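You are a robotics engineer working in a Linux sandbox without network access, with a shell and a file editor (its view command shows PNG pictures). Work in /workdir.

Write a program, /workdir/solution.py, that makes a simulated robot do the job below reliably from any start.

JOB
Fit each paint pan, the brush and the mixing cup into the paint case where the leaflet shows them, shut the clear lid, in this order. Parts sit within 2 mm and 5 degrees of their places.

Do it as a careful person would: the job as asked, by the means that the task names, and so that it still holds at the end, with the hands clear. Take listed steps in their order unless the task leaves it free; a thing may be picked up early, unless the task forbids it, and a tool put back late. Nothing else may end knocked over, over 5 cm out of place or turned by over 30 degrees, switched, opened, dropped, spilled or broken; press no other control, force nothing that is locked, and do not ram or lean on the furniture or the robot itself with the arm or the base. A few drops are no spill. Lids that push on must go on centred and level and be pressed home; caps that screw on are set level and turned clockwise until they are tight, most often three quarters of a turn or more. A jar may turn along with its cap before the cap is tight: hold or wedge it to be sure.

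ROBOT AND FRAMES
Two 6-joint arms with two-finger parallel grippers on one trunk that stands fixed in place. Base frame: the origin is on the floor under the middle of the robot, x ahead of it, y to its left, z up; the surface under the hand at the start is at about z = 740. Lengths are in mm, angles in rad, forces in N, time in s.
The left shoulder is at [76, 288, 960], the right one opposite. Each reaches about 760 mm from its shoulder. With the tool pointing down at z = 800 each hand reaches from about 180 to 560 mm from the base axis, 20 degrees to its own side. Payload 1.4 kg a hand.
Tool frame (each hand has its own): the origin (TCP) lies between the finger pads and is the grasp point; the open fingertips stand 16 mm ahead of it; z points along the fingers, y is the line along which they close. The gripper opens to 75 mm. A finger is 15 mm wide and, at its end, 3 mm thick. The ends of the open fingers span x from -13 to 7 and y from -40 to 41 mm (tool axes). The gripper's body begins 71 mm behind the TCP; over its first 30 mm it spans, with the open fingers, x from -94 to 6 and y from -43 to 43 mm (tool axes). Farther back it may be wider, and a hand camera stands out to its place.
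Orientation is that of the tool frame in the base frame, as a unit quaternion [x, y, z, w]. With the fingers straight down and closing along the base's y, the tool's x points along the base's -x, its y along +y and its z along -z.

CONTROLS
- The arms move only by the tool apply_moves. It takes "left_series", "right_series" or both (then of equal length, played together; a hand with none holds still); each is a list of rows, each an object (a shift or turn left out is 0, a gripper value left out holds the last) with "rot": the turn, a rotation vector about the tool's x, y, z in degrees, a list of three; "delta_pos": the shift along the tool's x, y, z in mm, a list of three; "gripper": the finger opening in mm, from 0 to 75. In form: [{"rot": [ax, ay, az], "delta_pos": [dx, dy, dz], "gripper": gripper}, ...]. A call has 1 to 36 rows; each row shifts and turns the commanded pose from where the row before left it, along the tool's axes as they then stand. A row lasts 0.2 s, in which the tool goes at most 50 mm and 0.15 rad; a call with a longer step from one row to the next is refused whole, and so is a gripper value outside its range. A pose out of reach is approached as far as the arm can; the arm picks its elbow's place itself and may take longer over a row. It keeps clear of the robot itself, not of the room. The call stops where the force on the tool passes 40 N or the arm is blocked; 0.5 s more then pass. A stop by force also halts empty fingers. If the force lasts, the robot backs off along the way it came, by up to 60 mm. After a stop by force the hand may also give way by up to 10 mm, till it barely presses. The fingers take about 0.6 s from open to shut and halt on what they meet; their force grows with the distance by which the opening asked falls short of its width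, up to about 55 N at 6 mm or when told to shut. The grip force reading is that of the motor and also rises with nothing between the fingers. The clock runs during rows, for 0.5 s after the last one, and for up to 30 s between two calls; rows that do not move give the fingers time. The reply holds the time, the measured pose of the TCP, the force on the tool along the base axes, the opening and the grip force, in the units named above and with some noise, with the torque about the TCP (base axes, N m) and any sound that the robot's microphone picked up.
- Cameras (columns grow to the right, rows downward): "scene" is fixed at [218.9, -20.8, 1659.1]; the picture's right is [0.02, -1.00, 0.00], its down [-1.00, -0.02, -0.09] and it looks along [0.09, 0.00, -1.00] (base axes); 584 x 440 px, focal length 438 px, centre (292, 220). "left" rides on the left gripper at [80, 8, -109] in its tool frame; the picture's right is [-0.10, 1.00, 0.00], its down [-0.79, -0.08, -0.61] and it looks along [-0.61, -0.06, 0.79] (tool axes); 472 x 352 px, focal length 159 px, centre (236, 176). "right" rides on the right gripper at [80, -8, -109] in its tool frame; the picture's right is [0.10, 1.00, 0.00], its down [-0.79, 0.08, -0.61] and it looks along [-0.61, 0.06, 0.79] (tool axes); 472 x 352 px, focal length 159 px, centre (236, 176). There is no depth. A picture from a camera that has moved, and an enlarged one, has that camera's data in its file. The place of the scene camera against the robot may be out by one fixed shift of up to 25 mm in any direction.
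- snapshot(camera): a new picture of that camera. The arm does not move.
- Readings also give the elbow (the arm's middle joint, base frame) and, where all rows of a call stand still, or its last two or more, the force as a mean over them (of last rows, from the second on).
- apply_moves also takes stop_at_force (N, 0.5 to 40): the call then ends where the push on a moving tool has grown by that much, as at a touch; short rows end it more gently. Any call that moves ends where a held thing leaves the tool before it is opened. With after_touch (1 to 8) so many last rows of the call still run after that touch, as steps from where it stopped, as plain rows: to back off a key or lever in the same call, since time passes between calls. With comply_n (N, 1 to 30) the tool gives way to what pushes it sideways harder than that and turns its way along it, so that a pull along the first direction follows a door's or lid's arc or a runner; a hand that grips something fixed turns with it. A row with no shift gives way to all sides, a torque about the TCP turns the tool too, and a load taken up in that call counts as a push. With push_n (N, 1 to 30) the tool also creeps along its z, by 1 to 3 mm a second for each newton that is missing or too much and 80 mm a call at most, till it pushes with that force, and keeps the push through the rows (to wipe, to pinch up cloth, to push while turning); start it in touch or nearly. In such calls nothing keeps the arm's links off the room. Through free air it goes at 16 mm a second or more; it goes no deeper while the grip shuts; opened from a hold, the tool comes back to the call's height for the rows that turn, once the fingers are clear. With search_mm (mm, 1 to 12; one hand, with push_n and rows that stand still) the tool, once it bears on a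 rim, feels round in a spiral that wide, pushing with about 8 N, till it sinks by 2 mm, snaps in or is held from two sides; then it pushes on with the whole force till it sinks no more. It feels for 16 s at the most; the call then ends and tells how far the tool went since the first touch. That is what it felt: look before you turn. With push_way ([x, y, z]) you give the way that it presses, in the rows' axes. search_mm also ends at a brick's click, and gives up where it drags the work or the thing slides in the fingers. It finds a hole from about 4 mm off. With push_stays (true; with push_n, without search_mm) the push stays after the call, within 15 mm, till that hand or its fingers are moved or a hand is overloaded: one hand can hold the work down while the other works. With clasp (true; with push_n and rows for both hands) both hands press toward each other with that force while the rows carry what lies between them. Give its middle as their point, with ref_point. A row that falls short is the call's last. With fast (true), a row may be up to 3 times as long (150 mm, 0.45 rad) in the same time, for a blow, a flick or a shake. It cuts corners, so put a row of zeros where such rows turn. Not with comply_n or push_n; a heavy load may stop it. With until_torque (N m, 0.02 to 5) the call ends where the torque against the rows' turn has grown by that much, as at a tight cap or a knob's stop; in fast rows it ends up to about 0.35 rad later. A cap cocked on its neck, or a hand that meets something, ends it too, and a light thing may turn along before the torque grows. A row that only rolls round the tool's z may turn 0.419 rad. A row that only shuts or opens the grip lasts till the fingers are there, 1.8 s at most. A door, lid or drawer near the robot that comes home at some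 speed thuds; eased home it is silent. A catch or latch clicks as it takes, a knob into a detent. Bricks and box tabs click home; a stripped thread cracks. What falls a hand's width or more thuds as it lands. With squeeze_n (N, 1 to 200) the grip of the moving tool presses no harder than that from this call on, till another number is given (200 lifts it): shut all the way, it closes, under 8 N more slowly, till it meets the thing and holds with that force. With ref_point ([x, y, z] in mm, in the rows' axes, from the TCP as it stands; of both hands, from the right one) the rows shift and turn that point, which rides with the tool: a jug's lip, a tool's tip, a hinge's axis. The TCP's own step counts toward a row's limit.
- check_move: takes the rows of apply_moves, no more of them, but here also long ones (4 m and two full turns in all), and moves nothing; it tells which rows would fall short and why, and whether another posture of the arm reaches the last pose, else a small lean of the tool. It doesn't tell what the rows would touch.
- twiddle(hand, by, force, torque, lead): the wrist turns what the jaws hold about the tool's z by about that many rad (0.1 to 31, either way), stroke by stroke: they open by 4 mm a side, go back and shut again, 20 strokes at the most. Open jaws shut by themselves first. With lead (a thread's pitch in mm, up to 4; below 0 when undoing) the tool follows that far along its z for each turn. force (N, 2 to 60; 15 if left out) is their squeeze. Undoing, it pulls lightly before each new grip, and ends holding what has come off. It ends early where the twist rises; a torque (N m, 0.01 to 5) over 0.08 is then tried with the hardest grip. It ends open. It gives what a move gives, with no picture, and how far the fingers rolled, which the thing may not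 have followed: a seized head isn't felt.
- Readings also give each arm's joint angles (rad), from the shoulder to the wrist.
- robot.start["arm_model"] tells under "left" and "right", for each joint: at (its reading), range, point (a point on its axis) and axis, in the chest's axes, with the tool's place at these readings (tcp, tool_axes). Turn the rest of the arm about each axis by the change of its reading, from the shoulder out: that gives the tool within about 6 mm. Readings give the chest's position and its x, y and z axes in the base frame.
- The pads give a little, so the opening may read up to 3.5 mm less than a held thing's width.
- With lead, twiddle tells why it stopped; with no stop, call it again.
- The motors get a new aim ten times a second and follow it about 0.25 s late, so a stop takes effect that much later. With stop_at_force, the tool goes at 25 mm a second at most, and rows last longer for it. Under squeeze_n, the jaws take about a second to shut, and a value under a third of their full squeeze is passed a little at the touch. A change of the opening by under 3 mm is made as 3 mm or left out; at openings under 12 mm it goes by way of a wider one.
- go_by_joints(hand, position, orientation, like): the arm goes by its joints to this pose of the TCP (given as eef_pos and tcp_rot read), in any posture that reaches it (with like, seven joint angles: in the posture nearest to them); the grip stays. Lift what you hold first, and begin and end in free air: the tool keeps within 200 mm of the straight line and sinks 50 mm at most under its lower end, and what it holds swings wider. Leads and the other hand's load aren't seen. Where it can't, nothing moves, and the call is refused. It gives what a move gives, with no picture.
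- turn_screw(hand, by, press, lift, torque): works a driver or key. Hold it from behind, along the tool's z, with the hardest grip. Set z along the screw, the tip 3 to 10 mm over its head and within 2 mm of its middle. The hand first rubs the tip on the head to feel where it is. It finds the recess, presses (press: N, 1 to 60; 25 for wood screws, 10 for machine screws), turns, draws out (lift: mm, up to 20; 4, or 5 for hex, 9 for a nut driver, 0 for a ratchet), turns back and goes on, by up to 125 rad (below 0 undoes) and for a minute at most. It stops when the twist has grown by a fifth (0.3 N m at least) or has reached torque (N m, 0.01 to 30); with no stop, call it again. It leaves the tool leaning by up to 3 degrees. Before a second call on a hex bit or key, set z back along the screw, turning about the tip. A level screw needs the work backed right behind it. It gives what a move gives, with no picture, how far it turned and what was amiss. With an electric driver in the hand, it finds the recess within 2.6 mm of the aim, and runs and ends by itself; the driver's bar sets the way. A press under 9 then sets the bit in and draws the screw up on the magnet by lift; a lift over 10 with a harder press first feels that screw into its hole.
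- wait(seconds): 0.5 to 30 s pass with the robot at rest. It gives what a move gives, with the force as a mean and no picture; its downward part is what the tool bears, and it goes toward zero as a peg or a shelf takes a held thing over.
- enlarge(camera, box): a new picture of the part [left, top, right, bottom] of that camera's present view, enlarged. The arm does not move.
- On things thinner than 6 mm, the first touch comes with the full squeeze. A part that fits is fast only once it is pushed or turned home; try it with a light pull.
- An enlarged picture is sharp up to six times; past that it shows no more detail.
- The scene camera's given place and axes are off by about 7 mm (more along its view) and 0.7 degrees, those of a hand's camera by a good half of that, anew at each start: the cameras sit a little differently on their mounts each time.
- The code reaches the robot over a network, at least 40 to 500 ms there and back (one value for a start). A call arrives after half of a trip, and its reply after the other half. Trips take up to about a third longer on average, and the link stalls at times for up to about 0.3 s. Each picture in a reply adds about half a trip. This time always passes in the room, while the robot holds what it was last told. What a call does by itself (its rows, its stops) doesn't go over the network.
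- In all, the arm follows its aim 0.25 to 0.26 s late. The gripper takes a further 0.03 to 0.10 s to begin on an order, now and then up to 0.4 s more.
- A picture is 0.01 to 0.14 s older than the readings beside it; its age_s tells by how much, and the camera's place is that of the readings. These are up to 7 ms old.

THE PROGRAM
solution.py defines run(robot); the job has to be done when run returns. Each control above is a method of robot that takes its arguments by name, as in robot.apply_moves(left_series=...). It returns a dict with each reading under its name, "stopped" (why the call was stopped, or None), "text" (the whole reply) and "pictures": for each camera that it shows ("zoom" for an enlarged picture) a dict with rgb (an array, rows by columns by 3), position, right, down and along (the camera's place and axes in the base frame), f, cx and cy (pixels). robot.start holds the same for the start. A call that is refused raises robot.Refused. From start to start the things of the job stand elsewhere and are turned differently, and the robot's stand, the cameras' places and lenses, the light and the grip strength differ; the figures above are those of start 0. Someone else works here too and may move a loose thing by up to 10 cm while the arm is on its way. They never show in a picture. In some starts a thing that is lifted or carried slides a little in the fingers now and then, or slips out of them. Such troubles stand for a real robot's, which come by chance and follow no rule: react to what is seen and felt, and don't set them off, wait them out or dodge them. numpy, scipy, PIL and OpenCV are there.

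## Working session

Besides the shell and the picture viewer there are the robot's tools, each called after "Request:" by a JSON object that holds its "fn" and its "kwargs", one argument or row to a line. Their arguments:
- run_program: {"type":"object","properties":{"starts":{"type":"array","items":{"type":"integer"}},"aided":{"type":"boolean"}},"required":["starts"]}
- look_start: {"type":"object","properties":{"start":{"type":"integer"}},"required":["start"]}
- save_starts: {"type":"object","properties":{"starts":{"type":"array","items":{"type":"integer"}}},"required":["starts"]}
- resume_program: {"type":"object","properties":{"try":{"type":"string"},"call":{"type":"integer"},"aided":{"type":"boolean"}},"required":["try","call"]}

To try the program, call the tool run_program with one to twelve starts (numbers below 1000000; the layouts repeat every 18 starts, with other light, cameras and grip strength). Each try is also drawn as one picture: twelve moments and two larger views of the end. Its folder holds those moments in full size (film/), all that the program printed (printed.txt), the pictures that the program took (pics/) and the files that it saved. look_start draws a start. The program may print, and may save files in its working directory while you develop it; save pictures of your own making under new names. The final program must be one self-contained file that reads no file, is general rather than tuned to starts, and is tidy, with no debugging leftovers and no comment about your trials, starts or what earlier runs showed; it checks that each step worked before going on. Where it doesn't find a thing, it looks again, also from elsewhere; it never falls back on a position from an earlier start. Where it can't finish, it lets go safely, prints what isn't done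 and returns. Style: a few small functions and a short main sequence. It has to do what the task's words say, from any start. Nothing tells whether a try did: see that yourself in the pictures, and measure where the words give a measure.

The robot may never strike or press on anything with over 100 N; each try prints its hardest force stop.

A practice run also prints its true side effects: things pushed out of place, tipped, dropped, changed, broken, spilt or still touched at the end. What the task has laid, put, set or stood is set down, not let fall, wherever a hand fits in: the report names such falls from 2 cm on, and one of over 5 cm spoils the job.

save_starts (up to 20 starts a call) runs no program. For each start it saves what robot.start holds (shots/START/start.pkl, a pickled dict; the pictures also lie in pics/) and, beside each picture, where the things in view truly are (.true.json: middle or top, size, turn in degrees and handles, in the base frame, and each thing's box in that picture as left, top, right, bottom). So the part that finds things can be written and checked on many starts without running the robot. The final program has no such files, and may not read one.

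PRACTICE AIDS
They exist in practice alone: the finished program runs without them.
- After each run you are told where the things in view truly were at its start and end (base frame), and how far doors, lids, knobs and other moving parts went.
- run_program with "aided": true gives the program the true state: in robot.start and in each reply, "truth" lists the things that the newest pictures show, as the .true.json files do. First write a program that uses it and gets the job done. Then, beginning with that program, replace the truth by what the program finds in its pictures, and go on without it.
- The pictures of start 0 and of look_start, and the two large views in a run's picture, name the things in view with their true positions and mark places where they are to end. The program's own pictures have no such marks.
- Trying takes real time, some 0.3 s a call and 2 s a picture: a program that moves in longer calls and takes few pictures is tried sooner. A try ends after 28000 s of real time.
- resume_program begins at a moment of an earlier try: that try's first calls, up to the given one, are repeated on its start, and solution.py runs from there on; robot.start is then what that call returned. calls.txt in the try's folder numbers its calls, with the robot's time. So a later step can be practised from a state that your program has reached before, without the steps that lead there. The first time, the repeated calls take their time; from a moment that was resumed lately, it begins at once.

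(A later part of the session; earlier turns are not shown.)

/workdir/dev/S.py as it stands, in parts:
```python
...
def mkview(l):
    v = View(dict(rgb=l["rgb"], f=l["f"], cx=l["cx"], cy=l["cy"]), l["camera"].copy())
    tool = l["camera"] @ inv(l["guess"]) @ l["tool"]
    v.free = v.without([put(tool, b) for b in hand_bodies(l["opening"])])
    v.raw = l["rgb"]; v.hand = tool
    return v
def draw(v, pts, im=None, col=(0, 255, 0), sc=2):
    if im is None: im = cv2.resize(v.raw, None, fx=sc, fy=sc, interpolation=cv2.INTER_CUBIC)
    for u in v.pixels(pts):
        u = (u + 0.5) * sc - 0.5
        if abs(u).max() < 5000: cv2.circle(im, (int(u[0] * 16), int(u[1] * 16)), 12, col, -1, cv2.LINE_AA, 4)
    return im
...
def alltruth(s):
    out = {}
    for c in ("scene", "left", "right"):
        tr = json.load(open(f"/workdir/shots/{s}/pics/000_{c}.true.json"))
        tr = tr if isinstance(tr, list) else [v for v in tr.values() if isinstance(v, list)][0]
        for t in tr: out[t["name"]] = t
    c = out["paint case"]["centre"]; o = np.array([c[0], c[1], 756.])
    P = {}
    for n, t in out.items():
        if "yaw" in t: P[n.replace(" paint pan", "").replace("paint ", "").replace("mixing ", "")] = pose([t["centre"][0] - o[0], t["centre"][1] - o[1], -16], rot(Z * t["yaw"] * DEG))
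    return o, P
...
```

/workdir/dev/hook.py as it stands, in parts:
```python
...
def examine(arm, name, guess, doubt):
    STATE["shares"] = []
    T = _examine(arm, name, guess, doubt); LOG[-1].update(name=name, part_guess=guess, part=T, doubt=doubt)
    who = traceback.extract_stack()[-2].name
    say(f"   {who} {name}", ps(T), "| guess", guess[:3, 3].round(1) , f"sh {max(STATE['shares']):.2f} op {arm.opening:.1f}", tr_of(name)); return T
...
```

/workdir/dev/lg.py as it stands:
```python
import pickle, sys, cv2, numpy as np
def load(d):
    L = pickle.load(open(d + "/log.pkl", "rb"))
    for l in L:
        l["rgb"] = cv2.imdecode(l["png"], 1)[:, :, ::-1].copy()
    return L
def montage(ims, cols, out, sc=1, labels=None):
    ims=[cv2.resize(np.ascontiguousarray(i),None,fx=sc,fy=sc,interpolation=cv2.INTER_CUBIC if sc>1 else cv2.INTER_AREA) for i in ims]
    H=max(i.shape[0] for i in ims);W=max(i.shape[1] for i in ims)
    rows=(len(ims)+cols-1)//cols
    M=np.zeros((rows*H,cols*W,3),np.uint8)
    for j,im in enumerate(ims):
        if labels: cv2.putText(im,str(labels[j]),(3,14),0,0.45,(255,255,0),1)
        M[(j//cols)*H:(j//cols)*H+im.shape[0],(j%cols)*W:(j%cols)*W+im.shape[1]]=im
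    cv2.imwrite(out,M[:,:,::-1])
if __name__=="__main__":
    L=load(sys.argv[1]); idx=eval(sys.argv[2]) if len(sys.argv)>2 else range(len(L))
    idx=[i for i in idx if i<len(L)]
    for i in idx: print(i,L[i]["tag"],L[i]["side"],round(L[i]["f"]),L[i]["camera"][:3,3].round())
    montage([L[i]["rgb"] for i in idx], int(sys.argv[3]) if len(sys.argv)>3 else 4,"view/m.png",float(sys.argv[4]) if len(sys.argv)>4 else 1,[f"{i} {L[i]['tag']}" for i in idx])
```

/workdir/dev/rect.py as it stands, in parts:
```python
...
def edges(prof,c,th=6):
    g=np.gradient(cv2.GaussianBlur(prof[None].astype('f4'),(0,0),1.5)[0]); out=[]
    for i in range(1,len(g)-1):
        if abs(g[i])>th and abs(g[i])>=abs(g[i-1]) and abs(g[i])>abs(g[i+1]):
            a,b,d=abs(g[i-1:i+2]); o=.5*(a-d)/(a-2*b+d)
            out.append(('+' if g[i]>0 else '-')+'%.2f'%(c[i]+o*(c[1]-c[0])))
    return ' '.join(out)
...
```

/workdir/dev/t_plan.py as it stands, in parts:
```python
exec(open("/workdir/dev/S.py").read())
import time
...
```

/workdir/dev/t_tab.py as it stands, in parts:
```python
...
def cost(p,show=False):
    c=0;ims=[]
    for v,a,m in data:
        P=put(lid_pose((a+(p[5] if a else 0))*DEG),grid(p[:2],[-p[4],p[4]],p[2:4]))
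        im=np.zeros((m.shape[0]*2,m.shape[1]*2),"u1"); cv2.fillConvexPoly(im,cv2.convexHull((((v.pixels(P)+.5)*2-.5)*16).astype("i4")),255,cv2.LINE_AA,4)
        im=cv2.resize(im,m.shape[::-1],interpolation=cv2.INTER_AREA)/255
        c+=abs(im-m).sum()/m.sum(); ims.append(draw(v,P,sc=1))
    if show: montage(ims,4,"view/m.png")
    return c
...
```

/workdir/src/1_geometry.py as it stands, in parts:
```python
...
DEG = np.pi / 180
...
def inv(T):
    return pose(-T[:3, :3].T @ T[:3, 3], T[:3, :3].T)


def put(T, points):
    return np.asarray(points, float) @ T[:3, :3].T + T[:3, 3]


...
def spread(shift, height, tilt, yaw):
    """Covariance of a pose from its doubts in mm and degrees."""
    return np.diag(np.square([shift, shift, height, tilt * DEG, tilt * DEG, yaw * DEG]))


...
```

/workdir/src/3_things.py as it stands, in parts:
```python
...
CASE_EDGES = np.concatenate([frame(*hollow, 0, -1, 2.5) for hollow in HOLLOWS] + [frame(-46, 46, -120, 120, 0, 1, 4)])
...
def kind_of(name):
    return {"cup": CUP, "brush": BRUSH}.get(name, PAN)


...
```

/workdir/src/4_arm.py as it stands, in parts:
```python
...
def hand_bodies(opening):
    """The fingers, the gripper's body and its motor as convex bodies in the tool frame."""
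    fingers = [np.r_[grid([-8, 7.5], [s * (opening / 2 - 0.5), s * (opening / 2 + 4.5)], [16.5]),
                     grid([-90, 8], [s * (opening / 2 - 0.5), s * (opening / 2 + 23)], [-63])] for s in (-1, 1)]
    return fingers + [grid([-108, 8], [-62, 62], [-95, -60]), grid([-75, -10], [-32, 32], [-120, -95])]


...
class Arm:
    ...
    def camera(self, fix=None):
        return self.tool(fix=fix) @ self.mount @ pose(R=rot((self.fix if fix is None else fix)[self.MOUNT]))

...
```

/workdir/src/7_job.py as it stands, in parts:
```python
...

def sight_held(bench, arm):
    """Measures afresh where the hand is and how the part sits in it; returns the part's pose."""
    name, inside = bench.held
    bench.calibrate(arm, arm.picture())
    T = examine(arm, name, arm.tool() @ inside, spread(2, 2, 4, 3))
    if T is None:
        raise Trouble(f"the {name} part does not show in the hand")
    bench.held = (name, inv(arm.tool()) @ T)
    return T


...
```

View /workdir/runs/014_start10/film.png

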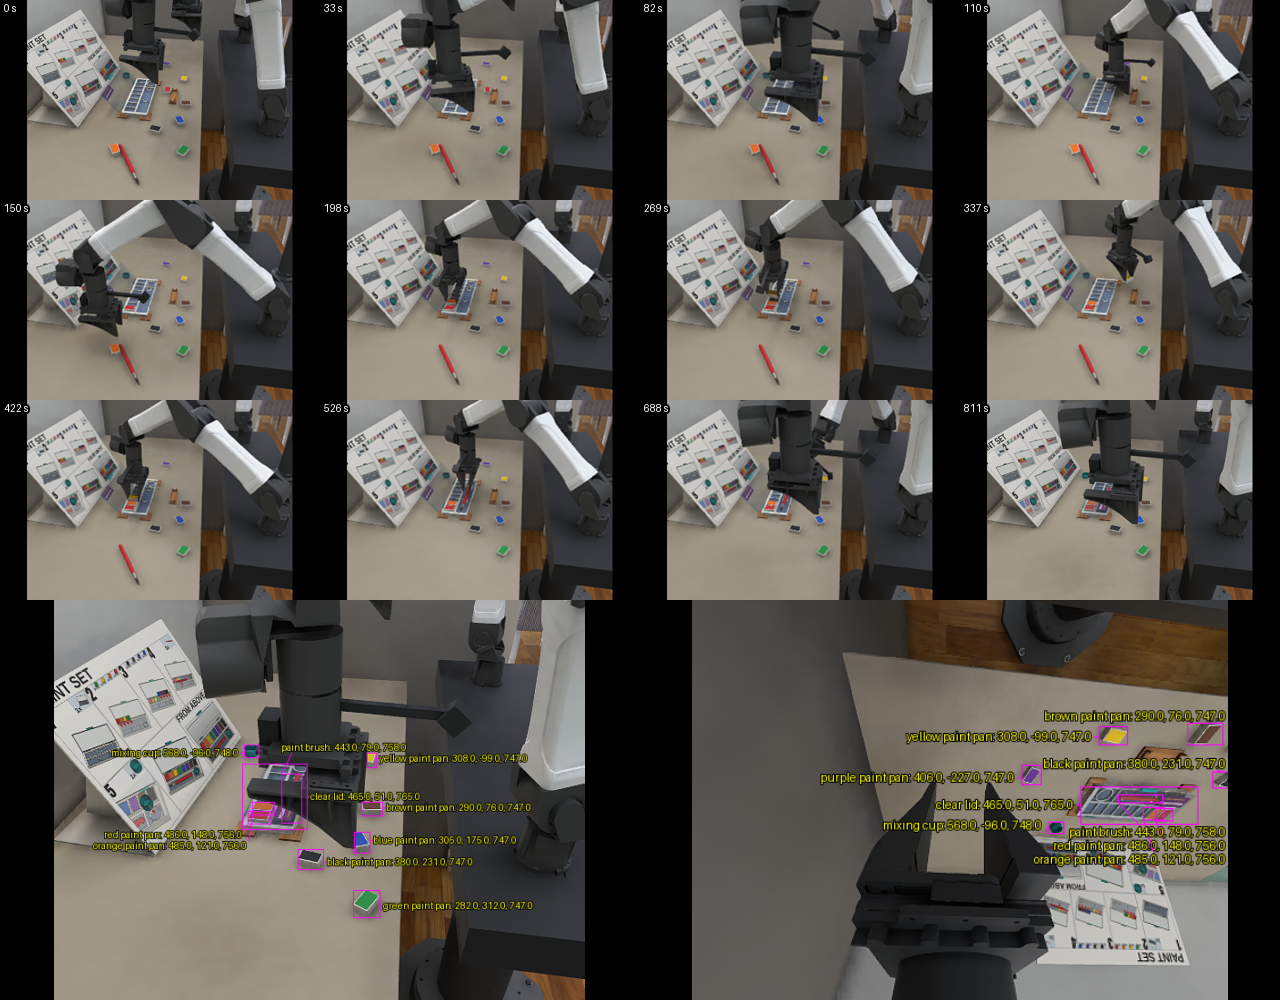

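```bash
cd /workdir && cat > dev/v.py <<'EOF'
exec(open("/workdir/dev/S.py").read())
L=load(sys.argv[1]); idx=eval(sys.argv[2]); ims=[]; sc=float(sys.argv[4]) if len(sys.argv)>4 else 1
for i in idx:
    l=L[i]; v=mkview(l); v.raw=v.raw.copy()
    v.raw[v.free<0.5]=(v.raw[v.free<0.5]*0.8+[30,0,0]).astype("u1")
    im=draw(v,CASE_EDGES[:,0],col=(255,0,255),sc=sc)
    if l.get("name"):
        T=l["part"] if l["part"] is not None else l["part_guess"]
        im=draw(v,put(T,kind_of(l["name"]).edges(inv(T)@v.camera[:,3])[::2,0]),im,sc=sc)
    ims.append(im)
montage(ims,int(sys.argv[3]),"view/m.png",labels=[f"{i+1} {L[i]['tag'].split('/')[-1]}" for i in idx])
EOF
python dev/v.py runs/014_start10 "[14,15,16,17,40,41,42,43,75,76,79,80,92,93,94,95]" 4
```

```text
(no output)
```

View /workdir/view/m.png

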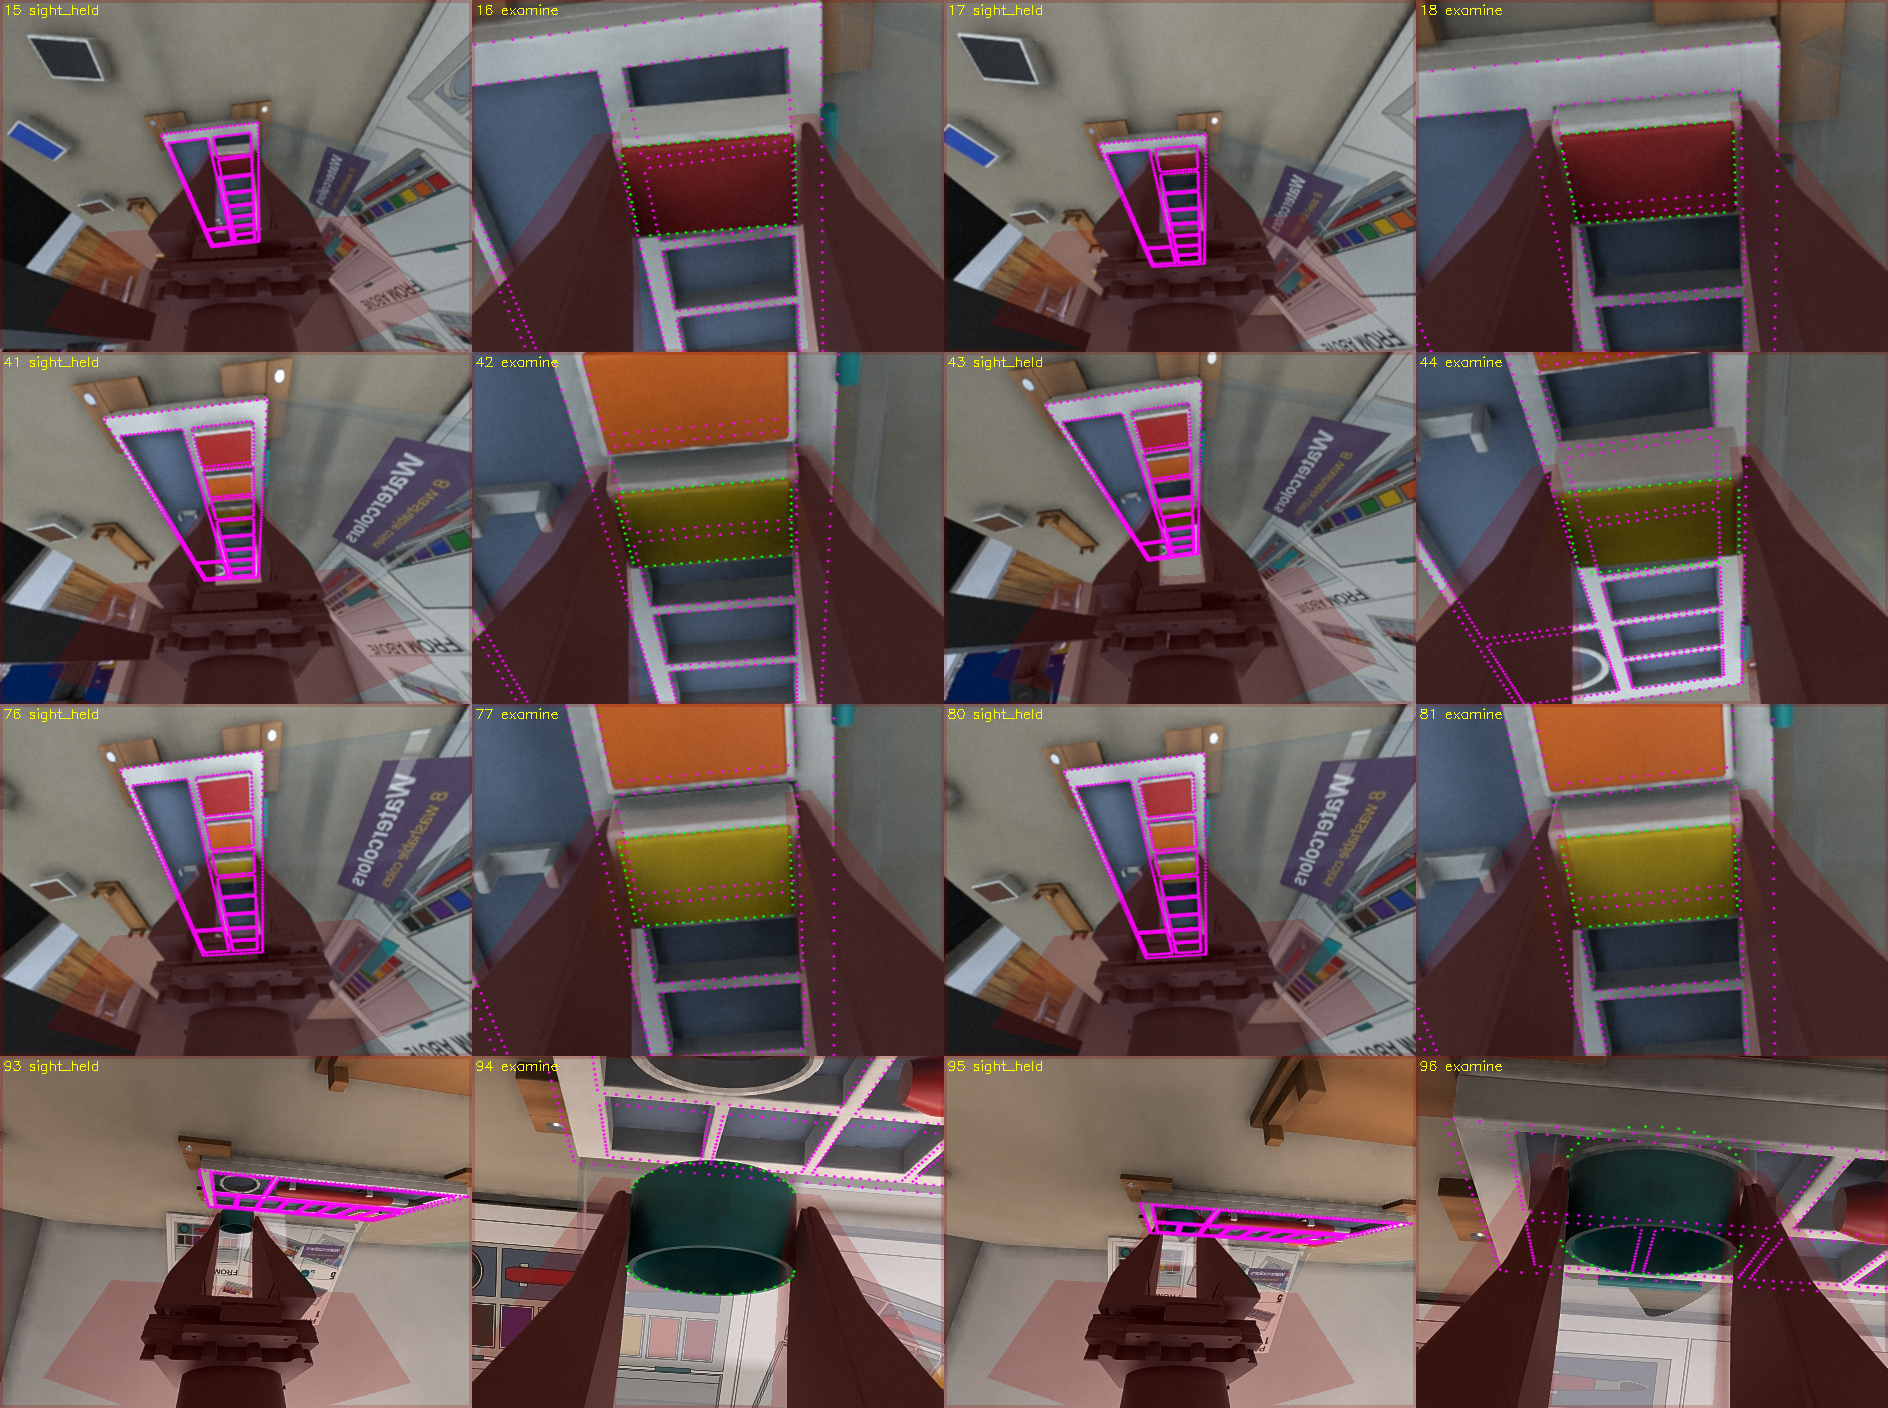

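```bash
cd /workdir && sed -i 's/s \* (opening \/ 2 - 0.5)/s * (opening \/ 2 + 1.5)/g' src/4_arm.py && cat > dev/t_held.py <<'EOF'
exec(open("/workdir/dev/S.py").read())
L=load(sys.argv[1])
class A: pass
def tr(l,name):
    T={t["name"].replace(" paint pan","").replace("paint ","").replace("mixing ",""):t for t in l["truth"] or []}
    return T.get(name)
for i,l in enumerate(L):
    if l.get("name") and "sight_held" in l["tag"]:
        v=mkview(l); a=A(); a.picture=lambda *k: v; n=l["name"]
        out=[]
        for d in (spread(2,2,4,3),spread(2,2,0.5,1)):
            T=examine(a,n,l["part_guess"],d)
            out.append("None" if T is None else f"{T[:3,3].round(1)} {(T[:2,2]/DEG).round(1)} inhand {(inv(v.camera@inv(l['mount'])@T*0+v.camera@inv(l['mount']))@T)[:3,3].round(1)}")
        print(i+1,n,"old",None if l["part"] is None else l["part"][:3,3].round(1),*out,sep=" | ")
EOF
python dev/t_held.py runs/014_start10 | head -34
```

```text
16 | red | old | [19.1 97.3 17.3] | [19.1 97.8 17.8] [-3.5  4.2] inhand [-2.4 -0.2 22.5] | [19.1 97.7 17.8] [-3.6  4.3] inhand [-2.4 -0.2 22.5]
18 | red | old | [19.8 98.1 -5.4] | [19.9 98.5 -4.9] [-0.8 -0.1] inhand [-2.4 -0.2 22.5] | [19.8 98.4 -4.9] [-0.4  0.1] inhand [-2.5 -0.3 22.5]
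24 | orange | old | [21.5 71.5 18.5] | [21.6 71.8 18.8] [-5.   4.7] inhand [ 0.2 -0.  23.8] | [21.5 71.6 18.6] [-4.4  4.9] inhand [-0.  -0.2 24. ]
26 | orange | old | [21.8 68.6  0.7] | [21.8 68.8  1. ] [-0.6 -0.1] inhand [ 0.2  0.  23.8] | [21.8 68.8  1. ] [-0.5  0.1] inhand [ 0.1  0.  23.8]
28 | orange | old | [19.7 64.9 18. ] | [19.7 65.1 18.2] [-3.   5.7] inhand [ 0.1  0.  23.8] | [19.8 65.1 18.3] [-3.3  5.8] inhand [ 0.2  0.1 23.8]
30 | orange | old | [21.7 67.1  0.7] | [21.8 67.5  1.2] [-0.6 -0.3] inhand [ 0.3  0.  23.7] | [21.8 67.4  1.2] [-0.7  0. ] inhand [ 0.3  0.1 23.6]
32 | orange | old | [20.3 64.5 18.1] | [20.3 64.8 18.4] [-3.2  5.7] inhand [ 0.2  0.  23.8] | [20.3 64.8 18.5] [-3.3  5.9] inhand [ 0.2  0.1 23.7]
34 | orange | old | [20.1 69.9 -6. ] | [20.1 70.2 -5.7] [ 0.5 -0.3] inhand [ 0.2 -0.  23.8] | [20.2 70.3 -5.6] [ 0.1 -0.2] inhand [ 0.2  0.1 23.7]
40 | yellow | old | [20.5 39.1 22.3] | [20.5 39.3 22.4] [-3.6  5.2] inhand [-0.2 -0.2 21.3] | [20.5 39.3 22.5] [-3.8  5.5] inhand [-0.2 -0.2 21.3]
42 | yellow | old | [19.7 42.1 -2.8] | [19.8 42.5 -2.4] [-0.2 -0.4] inhand [ 0.1 -0.2 21.1] | [19.8 42.5 -2.4] [-0.2 -0.2] inhand [ 0.1 -0.2 21.1]
44 | yellow | old | [21.9 38.2 21.8] | [21.4 37.5 21. ] [-3.6 10.5] inhand [-1.6 -0.3 21.2] | [21.5 38.7 20.3] [-3.9  6.1] inhand [-0.2 -0.2 21.5]
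46 | yellow | old | [22.1 42.5  0.9] | [22.2 42.7  1.1] [-1.7 -4.6] inhand [ 0.2 -0.2 21. ] | [26.6 37.1 -4. ] [-1.  -0.7] inhand [-4.6  4.  27.1]
48 | yellow | old | [21.9 37.9 21.3] | [21.5 36.7 20.3] [-4.1 10.6] inhand [-1.6 -0.2 21.3] | [21.5 38.2 19.9] [-4.1  6.2] inhand [-0.  -0.2 21.2]
50 | yellow | old | [21.4 41.5  1.9] | [21.3 41.2  1.6] [-1.5 -3.7] inhand [ 0.2 -0.2 21.1] | [17.8 37.  -2.2] [-0.7 -0.6] inhand [-3.3 -3.9 25.3]
52 | yellow | old | [22.9 38.5 18.5] | [22.8 38.2 18.3] [-4.5  6.7] inhand [ 0.1 -0.2 20.9] | [22.7 38.2 18.3] [-4.4  6.6] inhand [ 0.2 -0.2 20.9]
54 | yellow | old | [22.2 40.5  0.5] | [22.2 41.2  1.1] [-0.8 -0. ] inhand [ 0.3 -0.2 20.9] | [22.2 41.2  1.1] [-0.8  0. ] inhand [ 0.3 -0.2 20.9]
56 | yellow | old | [21.8 41.5 19.7] | [21.3 37.3 16.8] [-5.   7.9] inhand [ 0.5 -0.1 24.2] | [21.2 37.4 16.7] [-4.5  7.2] inhand [ 0.7 -0.2 24.3]
58 | yellow | old | [21.1 40.9  3.5] | [20.5 37.3  0.6] [-0.6  2.6] inhand [ 0.8 -0.1 23.9] | [20.5 37.4  0.4] [-0.7  1.9] inhand [ 0.8 -0.1 24. ]
63 | yellow | old | [24.7 34.5 22.3] | [24.7 38.8 26.3] [-5.   4.9] inhand [-2.1 -0.2 17. ] | [24.8 38.7 26.3] [-5.3  5.2] inhand [-2.2 -0.1 17. ]
65 | yellow | old | [20.6 42.9 -2.3] | [20.8 45.   0.3] [ 0.4 -3.8] inhand [-2.3 -0.3 17.2] | [21.3 41.5 -4.1] [-0.3 -0.2] inhand [-6.1  0.2 21.5]
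67 | yellow | old | [22.7 38.  21.7] | [23.  39.  22.6] [-4.2  4.3] inhand [-2.1 -0.2 16.9] | [23.1 38.4 22.4] [-4.3  5.6] inhand [-2.7 -0.1 17.2]
69 | yellow | old | [24.1 41.3 -0.9] | [24.  42.3  0.2] [-0.6 -1.1] inhand [-2.  -0.2 16.9] | [24.1 42.3  0.3] [-1.  -0.5] inhand [-2.  -0.1 16.7]
71 | yellow | old | [19.9 36.9 18. ] | [19.7 37.9 18.9] [-4.1  5.5] inhand [-2.1 -0.2 16.9] | [19.6 37.6 18.7] [-3.9  6. ] inhand [-2.4 -0.3 17.1]
73 | yellow | old | [19.  40.8 -0.7] | [19.  41.9  0.5] [ 0.1 -1.3] inhand [-1.9 -0.2 16.7] | [19.  41.5  0.3] [-0.  -0.7] inhand [-2.2 -0.1 16.9]
75 | yellow | old | [22.1 35.5 19. ] | [22.  36.7 20.1] [-4.4  5.4] inhand [-2.  -0.1 16.7] | [22.  36.4 19.9] [-4.2  5.9] inhand [-2.3 -0.2 17. ]
77 | yellow | old | [19.4 39.9 -2.6] | [19.3 42.6  0.5] [ 0.2 -1.3] inhand [-1.9 -0.2 16.8] | [19.5 42.3  0.3] [-0.3 -0.6] inhand [-2.2 -0.1 16.9]
79 | yellow | old | [23.1 35.5 19. ] | [22.7 38.2 21.5] [-3.8  4.2] inhand [-2.1 -0.2 17. ] | [22.9 37.6 21.3] [-4.2  5.5] inhand [-2.7 -0.1 17.2]
81 | yellow | old | [20.5 40.9 -2.6] | [20.4 43.3  0.2] [-0.  -2.1] inhand [-2.1 -0.3 17. ] | [20.7 40.8 -2.6] [-0.5  0.4] inhand [-4.7  0.1 19.9]
86 | brush | old | [-29.1  25.6  22.9] | [-29.   25.8  23.3] [1.1 0.3] inhand [18.3 -0.  12.1] | [-29.   25.8  23.5] [1.1 0.2] inhand [18.3 -0.  11.9]
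88 | brush | old | [-23.2  27.8  -0.9] | [-23.1  28.   -0.4] [0.  1.1] inhand [18.  -0.1 13.5] | [-23.   28.2   0.5] [0.  0.4] inhand [18.3  0.  12.5]
94 | cup | old | [-16.2 -84.9  24.5] | [-16.3 -84.9  24.5] [-7.   1.1] inhand [ 0.5  0.1 25.9] | [-16.8 -84.8  24.6] [-6.6  0.5] inhand [ 0.7  0.2 25.5]
96 | cup | old | [-25.4 -85.5  -3.1] | [-22.3 -85.1  -4.1] [-4.6  0.2] inhand [ 2.2 -0.1 24.5] | [-27.7 -85.2  -2.3] [-2.1  0.7] inhand [ 5.5 -0.1 19.8]
98 | cup | old | [-18.3 -88.5  18.8] | [-19.2 -88.4  19.1] [-3.1  0.1] inhand [ 0.9  0.2 25.1] | [-16.  -88.4  18.1] [-5.5  0.2] inhand [-0.9  0.2 28. ]
100 | cup | old | [-24.3 -86.4  -1.8] | [-25.2 -85.9  -1.5] [-1.4  0.6] inhand [ 4.1  0.1 21.2] | [-25.2 -85.9  -1.5] [-1.3  0.6] inhand [ 4.   0.1 21.2]
```

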